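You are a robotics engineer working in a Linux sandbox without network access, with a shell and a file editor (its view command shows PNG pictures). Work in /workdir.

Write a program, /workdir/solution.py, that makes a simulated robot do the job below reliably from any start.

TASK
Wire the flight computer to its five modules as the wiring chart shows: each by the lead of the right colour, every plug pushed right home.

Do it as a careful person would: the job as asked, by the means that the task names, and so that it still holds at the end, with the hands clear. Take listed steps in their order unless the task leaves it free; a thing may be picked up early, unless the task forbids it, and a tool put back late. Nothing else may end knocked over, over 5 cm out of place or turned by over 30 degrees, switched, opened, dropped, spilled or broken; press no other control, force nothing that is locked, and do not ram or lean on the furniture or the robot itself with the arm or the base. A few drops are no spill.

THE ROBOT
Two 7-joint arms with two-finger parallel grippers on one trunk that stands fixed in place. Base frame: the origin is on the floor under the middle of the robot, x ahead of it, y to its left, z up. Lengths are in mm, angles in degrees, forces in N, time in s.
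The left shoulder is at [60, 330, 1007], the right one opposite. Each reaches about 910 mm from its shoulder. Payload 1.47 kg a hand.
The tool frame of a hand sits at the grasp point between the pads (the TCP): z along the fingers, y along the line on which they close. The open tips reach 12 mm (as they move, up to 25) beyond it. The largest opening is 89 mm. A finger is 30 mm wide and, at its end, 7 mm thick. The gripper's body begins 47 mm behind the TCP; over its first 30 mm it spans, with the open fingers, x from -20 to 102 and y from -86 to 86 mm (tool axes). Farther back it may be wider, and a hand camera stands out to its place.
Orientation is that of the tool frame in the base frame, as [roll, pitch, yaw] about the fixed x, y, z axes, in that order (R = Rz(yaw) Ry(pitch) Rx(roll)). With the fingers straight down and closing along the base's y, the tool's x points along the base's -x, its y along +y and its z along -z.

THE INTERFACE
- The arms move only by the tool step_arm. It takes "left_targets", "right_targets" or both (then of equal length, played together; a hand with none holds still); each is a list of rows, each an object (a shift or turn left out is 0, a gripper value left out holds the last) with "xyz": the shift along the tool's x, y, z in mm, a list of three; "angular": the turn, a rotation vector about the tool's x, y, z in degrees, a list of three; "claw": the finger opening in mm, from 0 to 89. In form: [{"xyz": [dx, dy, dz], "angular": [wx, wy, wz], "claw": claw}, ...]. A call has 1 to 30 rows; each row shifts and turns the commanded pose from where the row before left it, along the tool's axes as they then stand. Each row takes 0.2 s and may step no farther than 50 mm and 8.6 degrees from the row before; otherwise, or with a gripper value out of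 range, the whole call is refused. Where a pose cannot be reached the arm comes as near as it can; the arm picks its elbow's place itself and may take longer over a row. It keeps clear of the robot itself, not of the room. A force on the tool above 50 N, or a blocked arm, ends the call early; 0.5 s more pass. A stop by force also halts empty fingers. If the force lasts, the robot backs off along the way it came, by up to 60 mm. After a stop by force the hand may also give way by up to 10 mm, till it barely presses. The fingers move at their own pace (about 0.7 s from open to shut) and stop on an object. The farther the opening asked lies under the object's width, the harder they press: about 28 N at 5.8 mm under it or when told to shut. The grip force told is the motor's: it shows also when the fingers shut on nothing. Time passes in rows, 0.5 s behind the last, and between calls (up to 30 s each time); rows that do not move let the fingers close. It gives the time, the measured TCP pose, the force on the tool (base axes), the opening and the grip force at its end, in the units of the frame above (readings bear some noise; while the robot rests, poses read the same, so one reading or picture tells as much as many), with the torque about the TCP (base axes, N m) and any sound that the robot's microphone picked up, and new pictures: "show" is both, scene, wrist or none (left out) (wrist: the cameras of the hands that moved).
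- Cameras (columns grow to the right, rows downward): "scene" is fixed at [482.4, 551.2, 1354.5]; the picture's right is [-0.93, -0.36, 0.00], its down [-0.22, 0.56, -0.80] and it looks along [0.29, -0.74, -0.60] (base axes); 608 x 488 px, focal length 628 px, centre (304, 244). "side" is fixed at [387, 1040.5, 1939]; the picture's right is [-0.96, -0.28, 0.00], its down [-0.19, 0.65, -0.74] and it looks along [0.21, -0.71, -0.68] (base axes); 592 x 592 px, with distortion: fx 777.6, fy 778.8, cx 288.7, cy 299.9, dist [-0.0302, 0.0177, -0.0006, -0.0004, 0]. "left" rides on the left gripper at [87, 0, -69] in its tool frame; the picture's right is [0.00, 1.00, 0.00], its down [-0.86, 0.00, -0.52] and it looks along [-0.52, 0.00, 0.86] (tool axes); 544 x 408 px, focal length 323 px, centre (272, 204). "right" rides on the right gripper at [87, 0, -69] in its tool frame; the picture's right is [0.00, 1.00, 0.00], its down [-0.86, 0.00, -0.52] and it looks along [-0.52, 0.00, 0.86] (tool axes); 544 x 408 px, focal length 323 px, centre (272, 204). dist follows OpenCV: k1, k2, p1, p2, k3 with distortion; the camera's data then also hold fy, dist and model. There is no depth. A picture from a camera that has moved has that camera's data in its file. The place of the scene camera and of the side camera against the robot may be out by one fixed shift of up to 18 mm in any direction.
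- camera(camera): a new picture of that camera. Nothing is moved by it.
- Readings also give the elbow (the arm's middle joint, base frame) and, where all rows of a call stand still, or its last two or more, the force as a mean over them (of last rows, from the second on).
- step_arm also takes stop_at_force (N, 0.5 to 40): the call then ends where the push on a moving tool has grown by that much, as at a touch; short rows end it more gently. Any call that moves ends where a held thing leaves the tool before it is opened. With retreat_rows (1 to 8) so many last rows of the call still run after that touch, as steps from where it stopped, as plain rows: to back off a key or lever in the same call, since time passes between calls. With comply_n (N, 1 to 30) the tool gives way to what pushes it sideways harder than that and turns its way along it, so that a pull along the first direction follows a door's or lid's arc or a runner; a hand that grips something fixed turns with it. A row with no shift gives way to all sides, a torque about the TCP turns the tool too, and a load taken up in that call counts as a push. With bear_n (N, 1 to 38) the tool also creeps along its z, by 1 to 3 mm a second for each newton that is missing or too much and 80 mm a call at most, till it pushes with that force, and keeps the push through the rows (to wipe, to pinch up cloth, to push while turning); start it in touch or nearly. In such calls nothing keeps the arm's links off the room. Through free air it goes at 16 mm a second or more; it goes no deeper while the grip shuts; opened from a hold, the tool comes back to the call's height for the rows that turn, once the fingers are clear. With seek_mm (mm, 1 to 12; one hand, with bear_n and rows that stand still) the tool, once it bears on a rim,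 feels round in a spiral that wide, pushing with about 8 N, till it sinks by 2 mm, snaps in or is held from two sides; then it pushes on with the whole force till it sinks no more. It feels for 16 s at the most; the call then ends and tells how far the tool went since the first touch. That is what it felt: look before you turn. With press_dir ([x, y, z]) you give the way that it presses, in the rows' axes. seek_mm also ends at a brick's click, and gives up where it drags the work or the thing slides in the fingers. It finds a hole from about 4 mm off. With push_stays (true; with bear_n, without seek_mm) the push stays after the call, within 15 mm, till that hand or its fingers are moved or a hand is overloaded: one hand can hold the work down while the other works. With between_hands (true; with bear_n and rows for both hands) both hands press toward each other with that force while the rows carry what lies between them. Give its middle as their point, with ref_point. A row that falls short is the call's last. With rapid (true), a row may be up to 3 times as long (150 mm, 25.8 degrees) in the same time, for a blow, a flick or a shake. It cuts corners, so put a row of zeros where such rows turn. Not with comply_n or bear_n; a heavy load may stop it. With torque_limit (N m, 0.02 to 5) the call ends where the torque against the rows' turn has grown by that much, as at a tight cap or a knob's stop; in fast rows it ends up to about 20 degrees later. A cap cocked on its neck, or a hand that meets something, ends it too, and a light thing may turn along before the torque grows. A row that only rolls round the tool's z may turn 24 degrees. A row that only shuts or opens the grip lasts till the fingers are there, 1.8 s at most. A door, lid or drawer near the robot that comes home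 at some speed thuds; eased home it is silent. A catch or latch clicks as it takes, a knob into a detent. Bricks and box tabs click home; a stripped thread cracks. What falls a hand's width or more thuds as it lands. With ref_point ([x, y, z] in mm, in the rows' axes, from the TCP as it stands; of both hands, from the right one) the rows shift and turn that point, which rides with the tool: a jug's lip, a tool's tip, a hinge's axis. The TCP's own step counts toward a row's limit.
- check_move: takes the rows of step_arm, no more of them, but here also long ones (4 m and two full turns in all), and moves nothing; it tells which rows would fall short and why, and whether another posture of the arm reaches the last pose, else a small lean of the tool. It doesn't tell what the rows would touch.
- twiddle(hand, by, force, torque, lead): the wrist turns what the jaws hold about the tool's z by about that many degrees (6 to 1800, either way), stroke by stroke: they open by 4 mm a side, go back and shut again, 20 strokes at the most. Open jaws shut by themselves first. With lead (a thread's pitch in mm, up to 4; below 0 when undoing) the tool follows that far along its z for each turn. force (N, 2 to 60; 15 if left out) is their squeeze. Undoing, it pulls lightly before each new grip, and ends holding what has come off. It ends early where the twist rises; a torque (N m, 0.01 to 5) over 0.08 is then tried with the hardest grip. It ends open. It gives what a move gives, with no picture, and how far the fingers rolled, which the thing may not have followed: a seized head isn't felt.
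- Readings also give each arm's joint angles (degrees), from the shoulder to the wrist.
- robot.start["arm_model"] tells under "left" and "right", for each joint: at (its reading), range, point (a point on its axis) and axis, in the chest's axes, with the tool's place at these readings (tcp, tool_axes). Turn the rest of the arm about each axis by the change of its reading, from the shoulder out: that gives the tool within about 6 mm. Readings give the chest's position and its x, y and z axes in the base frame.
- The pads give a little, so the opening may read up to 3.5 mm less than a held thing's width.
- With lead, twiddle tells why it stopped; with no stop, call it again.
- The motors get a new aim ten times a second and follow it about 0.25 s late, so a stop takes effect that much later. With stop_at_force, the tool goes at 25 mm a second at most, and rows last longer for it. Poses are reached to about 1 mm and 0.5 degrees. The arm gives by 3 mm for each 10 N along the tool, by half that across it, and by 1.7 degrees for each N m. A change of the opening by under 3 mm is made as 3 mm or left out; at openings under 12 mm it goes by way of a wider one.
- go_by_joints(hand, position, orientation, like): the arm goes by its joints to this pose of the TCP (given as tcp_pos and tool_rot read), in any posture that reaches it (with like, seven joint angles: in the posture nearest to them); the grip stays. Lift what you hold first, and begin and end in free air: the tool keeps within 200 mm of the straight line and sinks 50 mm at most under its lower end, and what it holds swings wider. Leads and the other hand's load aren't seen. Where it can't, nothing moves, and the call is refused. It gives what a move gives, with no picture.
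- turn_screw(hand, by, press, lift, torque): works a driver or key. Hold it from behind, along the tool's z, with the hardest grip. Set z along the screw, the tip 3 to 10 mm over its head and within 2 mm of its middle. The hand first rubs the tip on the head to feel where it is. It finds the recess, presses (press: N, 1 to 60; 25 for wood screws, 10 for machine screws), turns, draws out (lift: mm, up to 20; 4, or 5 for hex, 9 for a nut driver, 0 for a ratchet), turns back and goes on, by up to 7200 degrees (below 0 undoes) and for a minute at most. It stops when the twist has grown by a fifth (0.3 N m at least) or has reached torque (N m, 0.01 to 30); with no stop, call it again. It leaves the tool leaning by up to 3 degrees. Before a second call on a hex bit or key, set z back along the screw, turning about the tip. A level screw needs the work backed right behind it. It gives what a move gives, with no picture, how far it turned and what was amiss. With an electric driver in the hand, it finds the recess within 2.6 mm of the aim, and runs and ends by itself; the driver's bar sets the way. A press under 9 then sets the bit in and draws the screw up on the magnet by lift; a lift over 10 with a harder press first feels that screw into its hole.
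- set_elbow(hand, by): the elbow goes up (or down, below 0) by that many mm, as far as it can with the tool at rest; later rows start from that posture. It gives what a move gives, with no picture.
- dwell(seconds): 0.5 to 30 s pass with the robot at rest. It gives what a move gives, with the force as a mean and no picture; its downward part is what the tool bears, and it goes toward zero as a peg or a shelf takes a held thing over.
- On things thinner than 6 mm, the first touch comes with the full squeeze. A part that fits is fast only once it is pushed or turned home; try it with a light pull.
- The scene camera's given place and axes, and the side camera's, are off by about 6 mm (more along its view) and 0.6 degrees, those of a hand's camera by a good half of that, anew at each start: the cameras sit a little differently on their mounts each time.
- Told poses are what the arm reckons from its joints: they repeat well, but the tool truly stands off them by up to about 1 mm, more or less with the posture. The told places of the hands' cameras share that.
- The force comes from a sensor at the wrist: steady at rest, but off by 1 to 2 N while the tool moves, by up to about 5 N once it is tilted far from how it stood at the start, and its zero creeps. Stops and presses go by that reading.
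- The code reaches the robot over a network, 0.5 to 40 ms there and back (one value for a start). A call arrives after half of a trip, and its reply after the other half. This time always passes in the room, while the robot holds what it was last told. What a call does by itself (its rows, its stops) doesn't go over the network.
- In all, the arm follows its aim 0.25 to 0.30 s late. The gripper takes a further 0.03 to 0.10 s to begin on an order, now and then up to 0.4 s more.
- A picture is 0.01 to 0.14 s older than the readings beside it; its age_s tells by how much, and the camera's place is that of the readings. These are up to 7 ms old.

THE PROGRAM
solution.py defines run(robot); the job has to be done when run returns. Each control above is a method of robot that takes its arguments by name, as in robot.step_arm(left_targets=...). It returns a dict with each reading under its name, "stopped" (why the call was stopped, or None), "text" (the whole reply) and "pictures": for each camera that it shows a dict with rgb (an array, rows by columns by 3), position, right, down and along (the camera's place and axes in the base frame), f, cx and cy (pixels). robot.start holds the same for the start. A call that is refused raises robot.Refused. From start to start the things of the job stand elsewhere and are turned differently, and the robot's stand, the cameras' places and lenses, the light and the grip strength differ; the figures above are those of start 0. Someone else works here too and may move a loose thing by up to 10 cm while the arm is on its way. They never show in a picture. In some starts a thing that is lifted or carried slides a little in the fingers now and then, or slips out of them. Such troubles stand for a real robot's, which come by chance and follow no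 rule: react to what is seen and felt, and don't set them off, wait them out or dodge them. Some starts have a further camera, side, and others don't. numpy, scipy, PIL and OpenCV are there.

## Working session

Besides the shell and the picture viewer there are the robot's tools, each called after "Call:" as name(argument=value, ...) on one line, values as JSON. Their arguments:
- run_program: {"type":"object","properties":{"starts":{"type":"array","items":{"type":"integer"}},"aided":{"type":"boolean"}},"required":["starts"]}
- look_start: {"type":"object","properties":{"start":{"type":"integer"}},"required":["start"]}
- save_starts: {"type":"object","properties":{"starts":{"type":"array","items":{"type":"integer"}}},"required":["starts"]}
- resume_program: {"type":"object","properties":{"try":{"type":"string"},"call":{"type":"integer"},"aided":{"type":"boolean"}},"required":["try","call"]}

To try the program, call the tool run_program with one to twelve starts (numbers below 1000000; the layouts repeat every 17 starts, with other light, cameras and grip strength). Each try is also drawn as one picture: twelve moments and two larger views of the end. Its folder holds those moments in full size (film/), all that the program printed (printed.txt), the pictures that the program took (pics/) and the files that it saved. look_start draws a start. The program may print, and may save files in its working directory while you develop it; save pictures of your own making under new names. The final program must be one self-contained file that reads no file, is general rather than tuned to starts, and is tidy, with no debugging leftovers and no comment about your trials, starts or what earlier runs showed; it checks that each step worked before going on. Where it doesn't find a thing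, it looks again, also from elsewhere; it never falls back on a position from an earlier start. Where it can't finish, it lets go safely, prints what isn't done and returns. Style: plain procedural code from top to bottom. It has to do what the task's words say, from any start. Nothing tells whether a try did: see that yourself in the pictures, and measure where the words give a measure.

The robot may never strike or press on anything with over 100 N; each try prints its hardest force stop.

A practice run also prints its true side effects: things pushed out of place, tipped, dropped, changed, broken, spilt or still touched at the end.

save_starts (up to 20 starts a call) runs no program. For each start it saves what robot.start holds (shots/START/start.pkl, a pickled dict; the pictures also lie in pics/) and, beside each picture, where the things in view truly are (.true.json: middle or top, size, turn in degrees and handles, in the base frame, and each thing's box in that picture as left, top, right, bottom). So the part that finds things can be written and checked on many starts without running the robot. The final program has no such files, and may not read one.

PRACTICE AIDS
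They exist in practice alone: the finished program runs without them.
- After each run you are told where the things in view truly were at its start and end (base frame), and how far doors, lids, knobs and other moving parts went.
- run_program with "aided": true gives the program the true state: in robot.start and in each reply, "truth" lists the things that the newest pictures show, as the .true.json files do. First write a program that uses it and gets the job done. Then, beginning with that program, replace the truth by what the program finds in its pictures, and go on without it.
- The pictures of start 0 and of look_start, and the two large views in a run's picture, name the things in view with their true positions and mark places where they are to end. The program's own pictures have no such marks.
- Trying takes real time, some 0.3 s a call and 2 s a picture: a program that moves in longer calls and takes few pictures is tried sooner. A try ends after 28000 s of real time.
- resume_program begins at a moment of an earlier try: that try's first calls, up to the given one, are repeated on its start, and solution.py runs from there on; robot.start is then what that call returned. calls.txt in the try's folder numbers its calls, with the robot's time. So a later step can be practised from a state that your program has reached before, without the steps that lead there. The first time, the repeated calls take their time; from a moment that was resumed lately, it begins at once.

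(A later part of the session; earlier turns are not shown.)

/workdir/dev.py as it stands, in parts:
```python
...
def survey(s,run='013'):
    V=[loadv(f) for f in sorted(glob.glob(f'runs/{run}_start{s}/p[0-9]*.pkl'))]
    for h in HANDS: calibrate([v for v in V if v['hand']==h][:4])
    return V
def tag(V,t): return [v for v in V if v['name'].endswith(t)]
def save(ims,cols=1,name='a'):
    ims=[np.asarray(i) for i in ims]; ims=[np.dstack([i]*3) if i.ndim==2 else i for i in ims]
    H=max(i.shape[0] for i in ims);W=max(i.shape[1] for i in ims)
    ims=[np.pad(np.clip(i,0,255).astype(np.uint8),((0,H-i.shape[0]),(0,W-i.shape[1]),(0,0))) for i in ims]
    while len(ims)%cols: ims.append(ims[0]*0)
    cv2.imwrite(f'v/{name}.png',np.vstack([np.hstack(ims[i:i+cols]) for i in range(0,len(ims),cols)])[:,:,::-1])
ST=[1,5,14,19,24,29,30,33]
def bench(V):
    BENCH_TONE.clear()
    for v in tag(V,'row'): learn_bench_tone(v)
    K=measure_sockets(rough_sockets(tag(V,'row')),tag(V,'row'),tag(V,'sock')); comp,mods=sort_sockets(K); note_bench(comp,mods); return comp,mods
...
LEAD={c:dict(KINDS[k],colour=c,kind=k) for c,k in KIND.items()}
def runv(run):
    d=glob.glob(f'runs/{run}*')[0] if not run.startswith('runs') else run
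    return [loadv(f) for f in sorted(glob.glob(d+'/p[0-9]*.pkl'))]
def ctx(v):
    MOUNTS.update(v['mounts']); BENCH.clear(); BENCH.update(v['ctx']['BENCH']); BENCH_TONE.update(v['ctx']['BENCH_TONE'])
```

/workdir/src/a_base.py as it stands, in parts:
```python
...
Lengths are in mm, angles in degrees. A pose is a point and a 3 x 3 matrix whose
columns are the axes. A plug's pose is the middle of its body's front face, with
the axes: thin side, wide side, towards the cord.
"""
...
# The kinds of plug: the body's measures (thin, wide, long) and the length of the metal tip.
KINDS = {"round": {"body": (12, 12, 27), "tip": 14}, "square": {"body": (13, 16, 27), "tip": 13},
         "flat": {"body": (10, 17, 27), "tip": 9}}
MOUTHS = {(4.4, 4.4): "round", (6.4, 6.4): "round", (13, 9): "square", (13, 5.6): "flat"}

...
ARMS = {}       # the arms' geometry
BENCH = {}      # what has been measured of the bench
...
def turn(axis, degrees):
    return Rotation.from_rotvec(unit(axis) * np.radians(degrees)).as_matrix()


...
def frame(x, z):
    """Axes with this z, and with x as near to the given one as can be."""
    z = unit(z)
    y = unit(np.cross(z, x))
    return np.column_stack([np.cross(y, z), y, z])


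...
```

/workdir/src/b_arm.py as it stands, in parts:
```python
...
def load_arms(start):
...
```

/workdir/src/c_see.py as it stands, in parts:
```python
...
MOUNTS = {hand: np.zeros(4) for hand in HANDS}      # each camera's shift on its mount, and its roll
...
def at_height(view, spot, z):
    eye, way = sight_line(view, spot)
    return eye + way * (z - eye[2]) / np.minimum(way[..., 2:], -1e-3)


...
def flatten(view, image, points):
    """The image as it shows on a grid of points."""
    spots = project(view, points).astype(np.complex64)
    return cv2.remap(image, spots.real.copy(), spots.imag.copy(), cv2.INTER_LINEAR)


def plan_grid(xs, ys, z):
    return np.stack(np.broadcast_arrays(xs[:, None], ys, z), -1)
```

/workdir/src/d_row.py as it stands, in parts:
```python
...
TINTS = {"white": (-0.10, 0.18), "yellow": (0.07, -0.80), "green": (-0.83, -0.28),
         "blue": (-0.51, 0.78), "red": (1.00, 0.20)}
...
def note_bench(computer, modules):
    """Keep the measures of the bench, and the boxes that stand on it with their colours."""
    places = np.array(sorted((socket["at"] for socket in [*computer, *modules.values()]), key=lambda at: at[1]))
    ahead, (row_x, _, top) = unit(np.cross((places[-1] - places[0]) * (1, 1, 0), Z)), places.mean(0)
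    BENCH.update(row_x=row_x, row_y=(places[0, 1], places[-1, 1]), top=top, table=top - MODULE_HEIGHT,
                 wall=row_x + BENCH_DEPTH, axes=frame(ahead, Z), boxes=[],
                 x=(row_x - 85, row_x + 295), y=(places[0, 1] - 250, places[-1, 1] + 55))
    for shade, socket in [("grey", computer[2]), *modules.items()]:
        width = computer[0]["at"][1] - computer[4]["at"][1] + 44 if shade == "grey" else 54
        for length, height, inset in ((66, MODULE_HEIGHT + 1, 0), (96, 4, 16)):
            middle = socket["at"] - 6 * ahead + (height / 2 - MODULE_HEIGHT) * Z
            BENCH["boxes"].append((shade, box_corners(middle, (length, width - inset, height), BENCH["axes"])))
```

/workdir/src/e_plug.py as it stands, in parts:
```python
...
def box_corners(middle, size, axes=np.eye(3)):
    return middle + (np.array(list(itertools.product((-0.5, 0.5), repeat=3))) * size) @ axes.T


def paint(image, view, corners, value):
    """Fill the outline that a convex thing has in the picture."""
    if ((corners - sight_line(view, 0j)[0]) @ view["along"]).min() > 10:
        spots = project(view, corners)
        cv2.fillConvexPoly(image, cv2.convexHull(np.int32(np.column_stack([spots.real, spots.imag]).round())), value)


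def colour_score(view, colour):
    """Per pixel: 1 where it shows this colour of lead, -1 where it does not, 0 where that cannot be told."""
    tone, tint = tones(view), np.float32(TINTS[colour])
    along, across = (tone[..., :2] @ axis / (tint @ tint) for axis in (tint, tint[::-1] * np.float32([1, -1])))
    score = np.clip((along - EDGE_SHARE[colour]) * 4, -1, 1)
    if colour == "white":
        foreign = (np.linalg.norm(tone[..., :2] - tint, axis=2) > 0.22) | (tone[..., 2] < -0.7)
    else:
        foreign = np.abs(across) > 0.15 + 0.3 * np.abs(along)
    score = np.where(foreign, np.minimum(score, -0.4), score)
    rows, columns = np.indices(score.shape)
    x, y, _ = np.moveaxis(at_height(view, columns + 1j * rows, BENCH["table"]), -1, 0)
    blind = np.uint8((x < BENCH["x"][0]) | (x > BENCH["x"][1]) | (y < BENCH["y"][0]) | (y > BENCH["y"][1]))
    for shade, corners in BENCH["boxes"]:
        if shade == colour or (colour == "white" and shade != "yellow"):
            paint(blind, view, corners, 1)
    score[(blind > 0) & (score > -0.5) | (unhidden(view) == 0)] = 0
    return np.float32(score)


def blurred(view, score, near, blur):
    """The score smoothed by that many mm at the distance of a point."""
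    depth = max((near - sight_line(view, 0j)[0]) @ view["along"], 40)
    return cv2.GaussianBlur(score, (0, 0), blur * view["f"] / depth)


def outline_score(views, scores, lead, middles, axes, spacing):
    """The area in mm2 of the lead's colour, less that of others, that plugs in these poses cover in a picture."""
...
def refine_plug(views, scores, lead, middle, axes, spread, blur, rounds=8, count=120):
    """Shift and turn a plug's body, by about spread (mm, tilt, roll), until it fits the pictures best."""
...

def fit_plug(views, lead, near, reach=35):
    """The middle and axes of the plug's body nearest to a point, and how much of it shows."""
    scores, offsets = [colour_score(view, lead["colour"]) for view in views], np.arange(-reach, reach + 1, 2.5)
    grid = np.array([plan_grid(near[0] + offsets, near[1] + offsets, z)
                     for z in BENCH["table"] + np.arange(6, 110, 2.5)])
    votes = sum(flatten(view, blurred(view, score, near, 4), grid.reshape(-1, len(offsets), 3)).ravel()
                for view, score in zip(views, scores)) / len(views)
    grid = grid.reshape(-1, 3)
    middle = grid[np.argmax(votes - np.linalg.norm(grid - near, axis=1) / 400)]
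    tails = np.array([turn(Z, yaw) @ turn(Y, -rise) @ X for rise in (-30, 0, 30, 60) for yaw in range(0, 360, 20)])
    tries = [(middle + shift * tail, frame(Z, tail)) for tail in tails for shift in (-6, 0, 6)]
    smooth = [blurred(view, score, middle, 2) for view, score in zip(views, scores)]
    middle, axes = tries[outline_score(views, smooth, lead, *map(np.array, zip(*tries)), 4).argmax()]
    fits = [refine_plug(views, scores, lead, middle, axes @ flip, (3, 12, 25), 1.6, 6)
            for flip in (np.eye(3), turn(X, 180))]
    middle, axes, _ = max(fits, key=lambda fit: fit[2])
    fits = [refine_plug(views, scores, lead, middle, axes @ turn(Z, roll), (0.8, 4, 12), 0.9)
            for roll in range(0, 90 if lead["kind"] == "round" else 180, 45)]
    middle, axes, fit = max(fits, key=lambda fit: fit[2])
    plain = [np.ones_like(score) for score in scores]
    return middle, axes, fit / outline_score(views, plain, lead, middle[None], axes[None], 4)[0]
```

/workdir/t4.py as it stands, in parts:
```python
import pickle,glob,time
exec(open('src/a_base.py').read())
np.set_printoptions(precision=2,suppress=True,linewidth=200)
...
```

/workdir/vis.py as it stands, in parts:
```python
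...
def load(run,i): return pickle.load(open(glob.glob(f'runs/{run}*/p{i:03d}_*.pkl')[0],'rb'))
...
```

View /workdir/v/a.png

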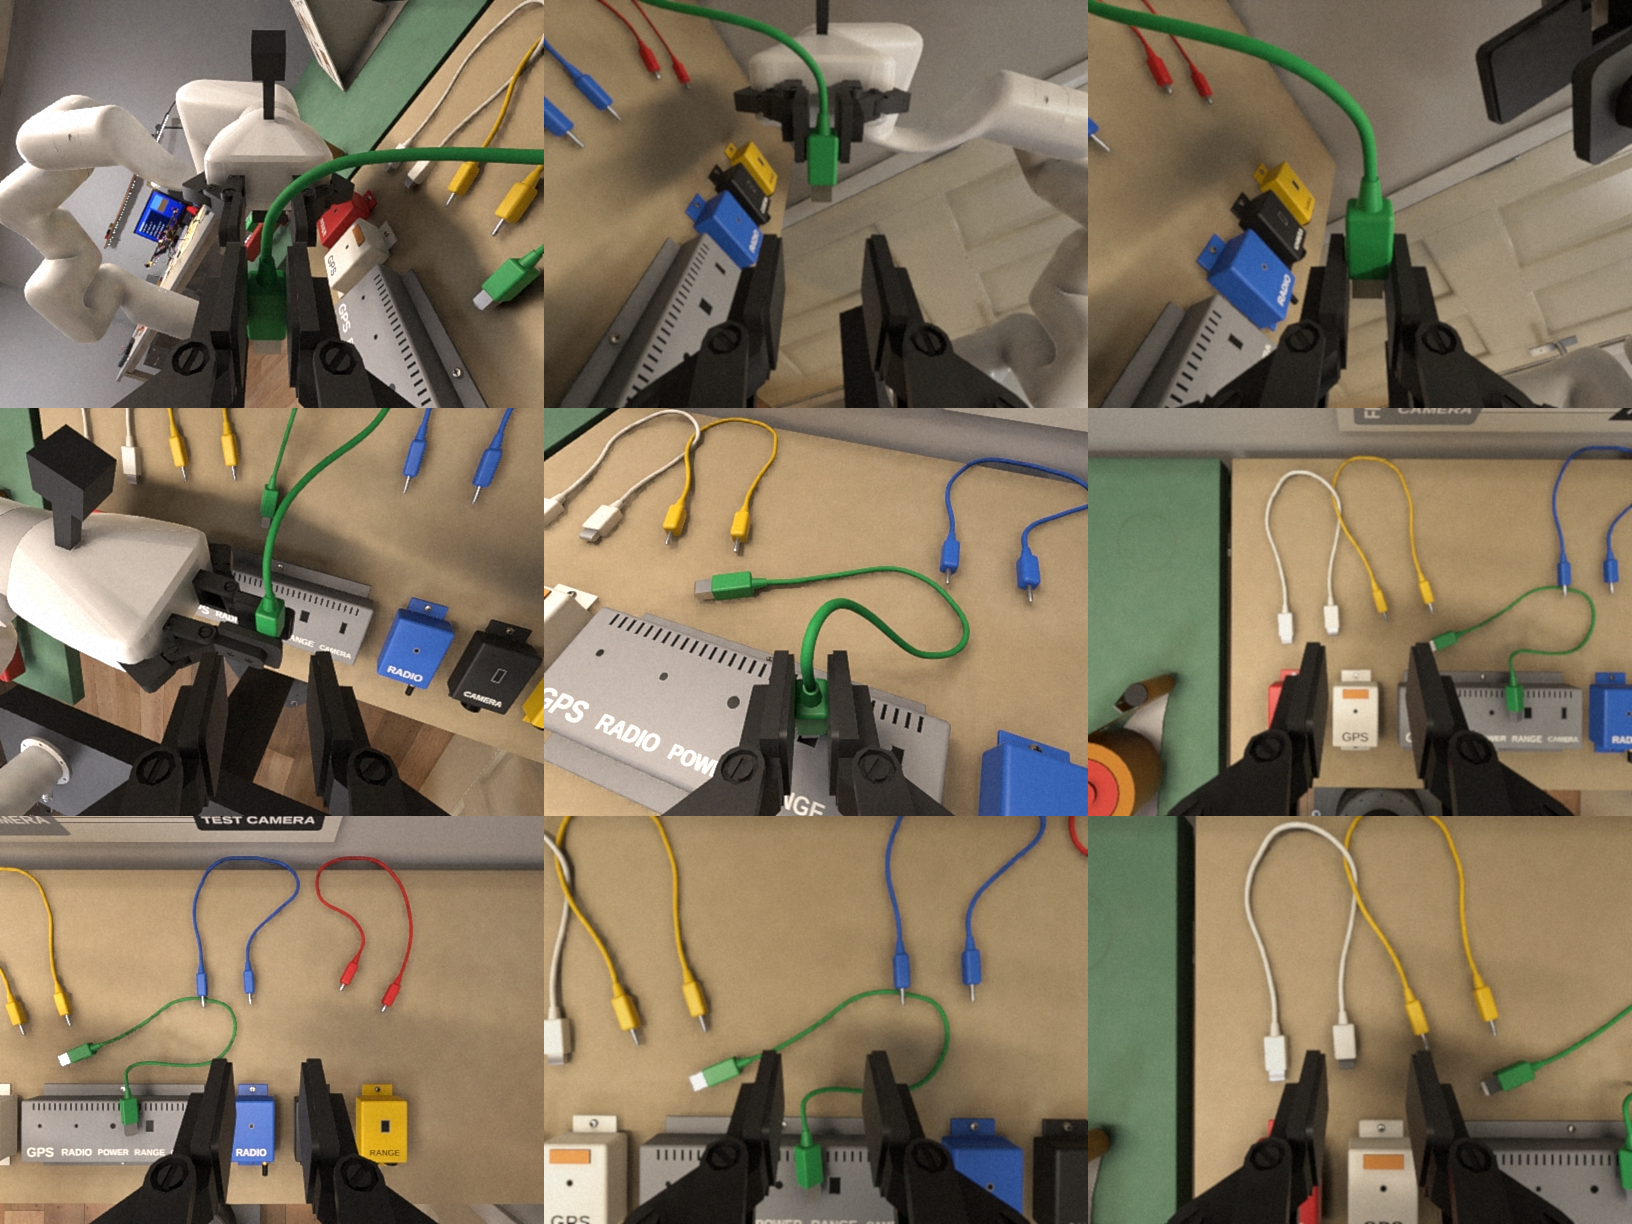

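```bash
cd /workdir
cat > t12.py <<'E'
exec(open('dev.py').read())
st=pickle.load(open('shots/0/start.pkl','rb')); load_arms(st); print(ARMS['left']['range'].T, ARMS['right']['range'].T)
for s in range(17):
    T={}
    for f in glob.glob(f'shots/{s}/pics/*.true.json'):
        for t in json.load(open(f))['things']:
            if 'plug' in t['name']: T[tuple(t['centre'])]=t
    out=[]
    for c,t in sorted(T.items(),key=lambda k:-k[0][1]):
        r=min(np.hypot(c[0]-60,c[1]-y) for y in (330,-330))
        out.append(f"{t['name'][0]}({c[0]:.0f},{c[1]:.0f},{t['yaw']+90:.0f}|{r:.0f})")
    print(s,' '.join(out))
E
python t12.py
```

```text
[[-175. -116. -175.   -3. -175.  -95. -175.]
 [ 175.  118.  175.  181.  175.  178.  175.]] [[-175. -116. -175.   -3. -175.  -95. -175.]
 [ 175.  118.  175.  181.  175.  178.  175.]]
0 w(681,156,3|645) w(690,100,4|671) y(708,41,19|710) y(719,-15,18|730) g(695,-71,-1|686) g(694,-127,-1|666) b(742,-180,3|698) b(745,-236,3|691) r(758,-355,-27|698) r(732,-405,-27|676)
1 w(722,262,-7|665) w(715,207,-7|666) y(687,126,8|659) y(695,70,8|686) g(679,-22,30|691) g(707,-70,30|697) b(689,-129,-17|660) b(673,-182,-17|631) r(740,-195,6|693) r(746,-250,5|691)
2 w(714,250,-23|659) w(692,198,-23|646) y(692,156,0|656) y(702,101,3|682) g(680,6,13|700) g(693,-48,13|693) b(730,-119,-9|702) b(722,-175,-9|680) r(724,-263,-21|667) r(703,-315,-21|643)
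3 w(660,191,9|616) w(668,136,9|638) y(706,31,-17|712) y(690,-23,-17|701) g(740,-70,-22|728) g(719,-122,-22|691) b(757,-185,35|712) b(790,-231,35|737) r(669,-346,14|609) r(683,-401,14|627)
4 w(693,134,19|663) w(711,81,19|697) y(685,-2,-8|706) y(677,-58,-7|674) g(714,-96,-6|695) g(708,-151,-6|672) b(670,-201,1|623) b(670,-257,1|614) r(742,-316,-31|682) r(713,-364,-31|654)
5 w(715,120,-14|688) w(702,66,-16|694) y(695,24,9|705) y(706,-31,11|712) g(702,-79,-16|689) g(688,-133,-13|658) b(709,-233,25|656) b(733,-280,26|675) r(718,-369,-29|659) r(691,-418,-29|637)
6 w(723,154,-13|686) w(714,97,-12|694) y(674,21,35|687) y(708,-24,35|717) g(722,-72,6|710) g(728,-128,6|698) b(751,-203,9|703) b(760,-259,9|704) r(728,-297,-19|669) r(710,-350,-19|650)
7 w(718,77,26|705) w(743,26,26|748) y(720,-36,-20|723) y(698,-69,-23|689) g(681,-135,7|651) g(692,-190,7|647) b(676,-271,-13|619) b(663,-325,-13|603) r(744,-373,4|685) r(747,-429,3|694)
8 w(677,145,27|644) w(703,95,27|685) y(687,4,32|707) y(717,-43,31|717) g(734,-106,-25|710) g(709,-156,-26|672) b(697,-200,6|650) b(749,-271,17|692) r(787,-320,15|727) r(801,-374,15|742)
9 w(694,188,-3|650) w(691,132,-3|661) y(717,56,20|712) y(728,0,18|745) g(731,-85,-15|714) g(717,-139,-15|684) b(693,-221,-14|642) b(679,-275,-14|621) r(768,-349,-22|708) r(747,-401,-22|691)
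10 w(713,147,20|678) w(733,94,20|713) y(666,20,16|681) y(682,-34,16|689) g(733,-99,-23|712) g(720,-158,-23|682) b(719,-218,-5|668) r(787,-253,2|731) b(710,-280,-1|652) r(789,-309,2|729)
11 w(714,178,-24|671) w(691,127,-24|663) y(699,35,-13|704) y(683,-19,-15|696) g(694,-92,30|677) g(736,-128,34|706) b(736,-219,20|685) b(755,-272,20|697) r(705,-341,-16|645) r(690,-395,-16|633)
12 w(683,110,11|661) w(694,55,11|691) y(668,-46,-1|671) y(667,-102,-1|648) g(688,-149,-2|654) g(686,-205,-2|638) b(694,-245,-23|640) b(672,-297,-23|613) r(737,-377,-23|679) r(716,-429,-23|663)
13 w(699,141,9|666) w(747,94,3|726) y(702,42,17|704) y(716,-9,21|730) g(729,-123,-36|700) g(696,-169,-35|656) b(785,-193,-26|738) b(759,-244,-27|704) r(679,-378,-11|621) r(669,-433,-11|618)
14 w(705,104,21|683) w(725,51,21|721) y(721,-16,-25|732) y(697,-66,-25|690) g(720,-154,-30|683) g(692,-202,-30|645) b(776,-228,3|723) b(779,-284,2|720) r(693,-386,18|635) r(711,-439,18|660)
15 w(690,164,-27|652) w(665,114,-26|642) y(694,49,6|693) y(698,-7,5|715) g(698,-61,-29|692) g(673,-111,-30|651) b(718,-189,-3|673) b(719,-243,-2|665) r(668,-368,6|609) r(674,-424,6|621)
16 w(681,61,1|677) w(682,5,1|702) y(694,-45,8|695) y(701,-100,8|681) g(687,-169,-13|647) g(675,-224,-13|624) b(733,-274,21|675) b(753,-327,21|693) r(722,-394,21|665) r(742,-447,21|692)
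```

```bash
cd /workdir && python - <<'E'
s=open('src/a_base.py').read()
s=s.replace('''KINDS = {"round": {"body": (12, 12, 27), "tip": 14}, "square": {"body": (13, 16, 27), "tip": 13},
         "flat": {"body": (10, 17, 27), "tip": 9}}
MOUTHS = {(4.4, 4.4): "round", (6.4, 6.4): "round", (13, 9): "square", (13, 5.6): "flat"}''',
'''KINDS = {"round": {"body": (12, 12, 28), "tip": 14}, "square": {"body": (13, 16, 28), "tip": 13},
         "flat": {"body": (10, 17, 28), "tip": 9}}
MOUTHS = {(4.4, 4.4): "round", (6.4, 6.4): "round", (13, 9): "square", (13, 5.6): "flat"}''')
s=s.replace('''columns are the axes. A plug's pose is the middle of its body's front face, with
the axes: thin side, wide side, towards the cord.''','''columns are the axes. A plug's pose is the middle of its body, with z towards the cord.''')
open('src/a_base.py','w').write(s)
s=open('src/d_row.py').read()
s=s.replace('''            BENCH["boxes"].append((shade, box_corners(middle, (length, width - inset, height), BENCH["axes"])))
''','''            BENCH["boxes"].append((shade, middle, np.array([length, width - inset, height])))


def ground(points):
    """The height of the bench, or of what stands fixed on it, under each point."""
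    heights = np.full(points.shape[:-1], BENCH["table"])
    for _, middle, size in BENCH["boxes"]:
        inside = (np.abs((points - middle) @ BENCH["axes"]) < size / 2 + 2)[..., :2].all(-1)
        heights[inside] = np.maximum(heights[inside], middle[2] + size[2] / 2)
    return heights
''')
open('src/d_row.py','w').write(s)
s=open('src/e_plug.py').read()
s=s.replace('''    rows, columns = np.indices(score.shape)
    x, y, _ = np.moveaxis(at_height(view, columns + 1j * rows, BENCH["table"]), -1, 0)
    blind = np.uint8((x < BENCH["x"][0]) | (x > BENCH["x"][1]) | (y < BENCH["y"][0]) | (y > BENCH["y"][1]))
    for shade, corners in BENCH["boxes"]:
        if shade == colour or (colour == "white" and shade != "yellow"):
            paint(blind, view, corners, 1)
''','''    blind = np.ones(score.shape, np.uint8)
    paint(blind, view, np.array(list(itertools.product(BENCH["x"], BENCH["y"], [BENCH["table"]]))), 0)
    for shade, middle, size in BENCH["boxes"]:
        if shade == colour or (colour == "white" and shade != "yellow"):
            paint(blind, view, box_corners(middle, size, BENCH["axes"]), 1)
''')
i=s.index('def fit_plug')
s=s[:i]+'''def likely_places(views, scores, xs, ys):
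    """Where something as thick as a plug shows in all the pictures, the clearest place first."""
    grid = np.array([plan_grid(xs, ys, z) for z in BENCH["table"] + np.arange(6, 130, 4)])
    seen = [flatten(view, blurred(view, score, grid[0].mean((0, 1)), 4), grid.reshape(-1, len(ys), 3))
            for view, score in zip(views, scores)]
    lift = grid[..., 2] - ground(grid[0])
    votes = np.sum(seen, 0).reshape(lift.shape) - np.where(lift < 3, 9, lift / 150)
    peaks = np.nonzero((votes == ndimage.maximum_filter(votes, (15, 9, 9))) & (votes > 0.2))
    return grid[peaks][np.argsort(-votes[peaks])]


def shown_share(views, scores, lead, middle, axes):
    """From 1 where the pictures show a plug in this pose down to -1 where they show none."""
    both = [outline_score(views, images, lead, middle[None], axes[None], 2)[0]
            for images in (scores, [np.ones_like(score) for score in scores])]
    return both[0] / max(both[1], 1)


def fit_plug(views, scores, lead, near):
    """The pose of the plug at this rough place."""
    tails = np.array([turn(Z, yaw) @ turn(Y, -rise) @ X for rise in (-30, 0, 30, 60) for yaw in range(0, 360, 20)])
    tries = [(near + shift * tail, frame(Z, tail)) for tail in tails for shift in (-6, 0, 6)]
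    smooth = [blurred(view, score, near, 2) for view, score in zip(views, scores)]
    middle, axes = tries[outline_score(views, smooth, lead, *map(np.array, zip(*tries)), 4).argmax()]
    fits = [refine_plug(views, scores, lead, middle, axes @ flip, (3, 12, 25), 1.6, 6)
            for flip in (np.eye(3), turn(X, 180))]
    middle, axes, _ = max(fits, key=lambda fit: fit[2])
    fits = [refine_plug(views, scores, lead, middle, axes @ turn(Z, roll), (0.8, 4, 12), 0.9)
            for roll in range(0, 90 if lead["kind"] == "round" else 180, 45)]
    return max(fits, key=lambda fit: fit[2])[:2]


def loose_plugs(views, lead, xs, ys, most):
    """The poses of the lead's plugs that the pictures show in this part of the bench."""
    scores, plugs = [colour_score(view, lead["colour"]) for view in views], []
    for near in likely_places(views, scores, xs, ys)[:most + 2]:
        if len(plugs) < most and all(np.linalg.norm(near - middle) > 15 for middle, _ in plugs):
            plug = fit_plug(views, scores, lead, near)
            if shown_share(views, scores, lead, *plug) > 0.3:
                plugs.append(plug)
    return plugs


def clutter(views, points):
    """At which of the points all the pictures show a part of some lead."""
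    for view in views:
        if "leads" not in view:
            view["leads"] = np.float32(np.max([colour_score(view, colour) for colour in TINTS], 0) > 0.2)
    return np.min([flatten(view, view["leads"], points) for view in views], 0)
'''
open('src/e_plug.py','w').write(s)
E
cat > t13.py <<'E'
exec(open('dev.py').read())
for s in ST:
    V=survey(s); bench(V)
    T={}
    for f in glob.glob(f'shots/{s}/pics/*.true.json'):
        for t in json.load(open(f))['things']:
            if 'plug' in t['name']: T[tuple(t['centre'])]=t
    W=tag(V,'top'); out=[]
    t0=time.time()
    for c,l in LEAD.items():
        P=loose_plugs(W,l,np.arange(*BENCH['x'],3),np.arange(*BENCH['y'],3),2)
        sc=[colour_score(v,c) for v in W]
        for m,A in P:
            t=min([t for t in T.values() if t['name'].startswith(c)],key=lambda t:np.linalg.norm(t['centre']-m))
            tail=turn(Z,t['yaw']+90)@X; tip={'red':10}.get(c,l['tip'])
            mid=t['centre']+tail*(tip+14-(tip+38)/2)
            e=m-mid; out.append(f"{c[0]}[{e@tail:.0f},{e@np.cross(Z,tail):.0f},{e[2]:.0f}|{np.degrees(np.arccos(A[:,2]@tail)):.0f}|{shown_share(W,sc,l,m,A):.2f}]")
    print(s,len(W),len(out),' '.join(out),round(time.time()-t0,1))
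E
python t13.py
```

```text
1 2 10 w[-2,7,-11|11|0.97] w[-1,7,-7|13|0.96] g[3,2,0|1|0.81] g[3,2,1|1|0.81] r[3,3,-1|2|0.73] r[2,1,-3|1|0.75] b[0,2,1|4|0.75] b[1,3,2|2|0.72] y[1,2,6|5|0.90] y[1,4,-15|10|0.93] 1.9
5 2 10 w[-1,6,-12|7|0.95] w[0,2,10|8|0.92] g[2,3,2|3|0.87] g[3,3,3|3|0.86] r[3,1,-7|4|0.90] r[4,0,-16|13|0.93] b[3,2,-3|1|0.78] b[5,1,-2|8|0.86] y[5,3,2|3|0.79] y[4,2,2|1|0.77] 2.1
14 2 10 w[3,1,5|3|0.92] w[4,1,-18|12|0.96] g[3,2,1|0|0.84] g[3,2,1|1|0.85] r[2,-2,-8|2|0.92] r[2,-3,-12|1|0.93] b[4,1,2|2|0.77] b[6,0,-12|2|0.90] y[3,2,1|1|0.80] y[4,2,1|1|0.77] 1.9
19 2 10 w[-1,4,-9|10|0.94] w[-2,3,-6|10|0.96] g[2,-1,1|1|0.90] g[2,-1,0|0|0.89] r[1,-0,5|4|0.92] r[4,-2,-17|10|0.90] b[2,-1,2|1|0.75] b[1,-0,2|2|0.77] y[2,2,-13|7|0.91] y[2,0,-8|5|0.93] 2.0
24 2 10 w[2,1,0|2|0.80] w[2,0,-2|18|0.91] g[3,0,-2|2|0.93] g[3,1,-1|3|0.91] r[2,-3,-7|10|0.93] r[2,-3,-10|8|0.92] b[1,-3,-12|14|0.92] b[2,-0,-2|11|0.92] y[4,2,-3|1|0.78] y[3,1,-3|1|0.77] 1.6
29 2 10 w[0,1,-3|3|0.84] w[0,3,-11|10|0.95] g[2,-0,-3|4|0.91] g[1,-0,-4|3|0.91] r[6,-5,-10|8|0.94] r[6,-3,-8|6|0.92] b[2,-1,-4|1|0.79] b[3,-3,-19|9|0.93] y[3,-0,-5|1|0.78] y[2,-0,-5|1|0.81] 2.0
30 2 10 w[2,2,-20|16|0.97] w[1,4,-16|11|0.97] g[2,-0,1|1|0.89] g[2,1,1|2|0.88] r[2,-1,-4|9|0.92] r[2,-5,-16|8|0.95] b[2,1,0|1|0.78] b[2,-0,0|1|0.74] y[2,-0,-1|2|0.85] y[3,-0,-1|2|0.83] 2.0
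33 2 10 w[2,0,1|4|0.93] w[2,-0,2|5|0.90] g[3,-0,-0|1|0.87] g[3,-0,-0|1|0.89] r[2,-5,-10|10|0.91] r[2,-3,-6|10|0.90] b[3,-3,-14|8|0.91] b[3,-1,3|8|0.84] y[4,-1,-1|1|0.75] y[3,-0,-1|3|0.68] 1.6
```

```bash
cd /workdir && cat > t14.py <<'E'
exec(open('dev.py').read())
V=runv('016')
ims=[]
for v,c,yaw,z in ((V[13],(694,-127),-1,753),(V[13],(694,-127),-1,746),(V[11],(694,-127),-1,753),(V[22],(708,41),19,752),(V[22],(690,100),4,750),(V[21],(745,-236),3,752)):
    ctx(v) if False else MOUNTS.update(v['mounts'])
    R=turn(Z,yaw); a=np.arange(-35,35,.1); b=np.arange(-15,15,.1)
    g=np.array([*c,z])+a[None,:,None]*R[:,0]+b[:,None,None]*R[:,1]
    im=flatten(v,v['rgb'],g).copy()
    for k in range(0,700,50): im[:20 if k!=350 else 60,k]=(255,0,255)
    ims.append(im)
save(ims,2)
E
python t14.py
```

```text
(no output)
```

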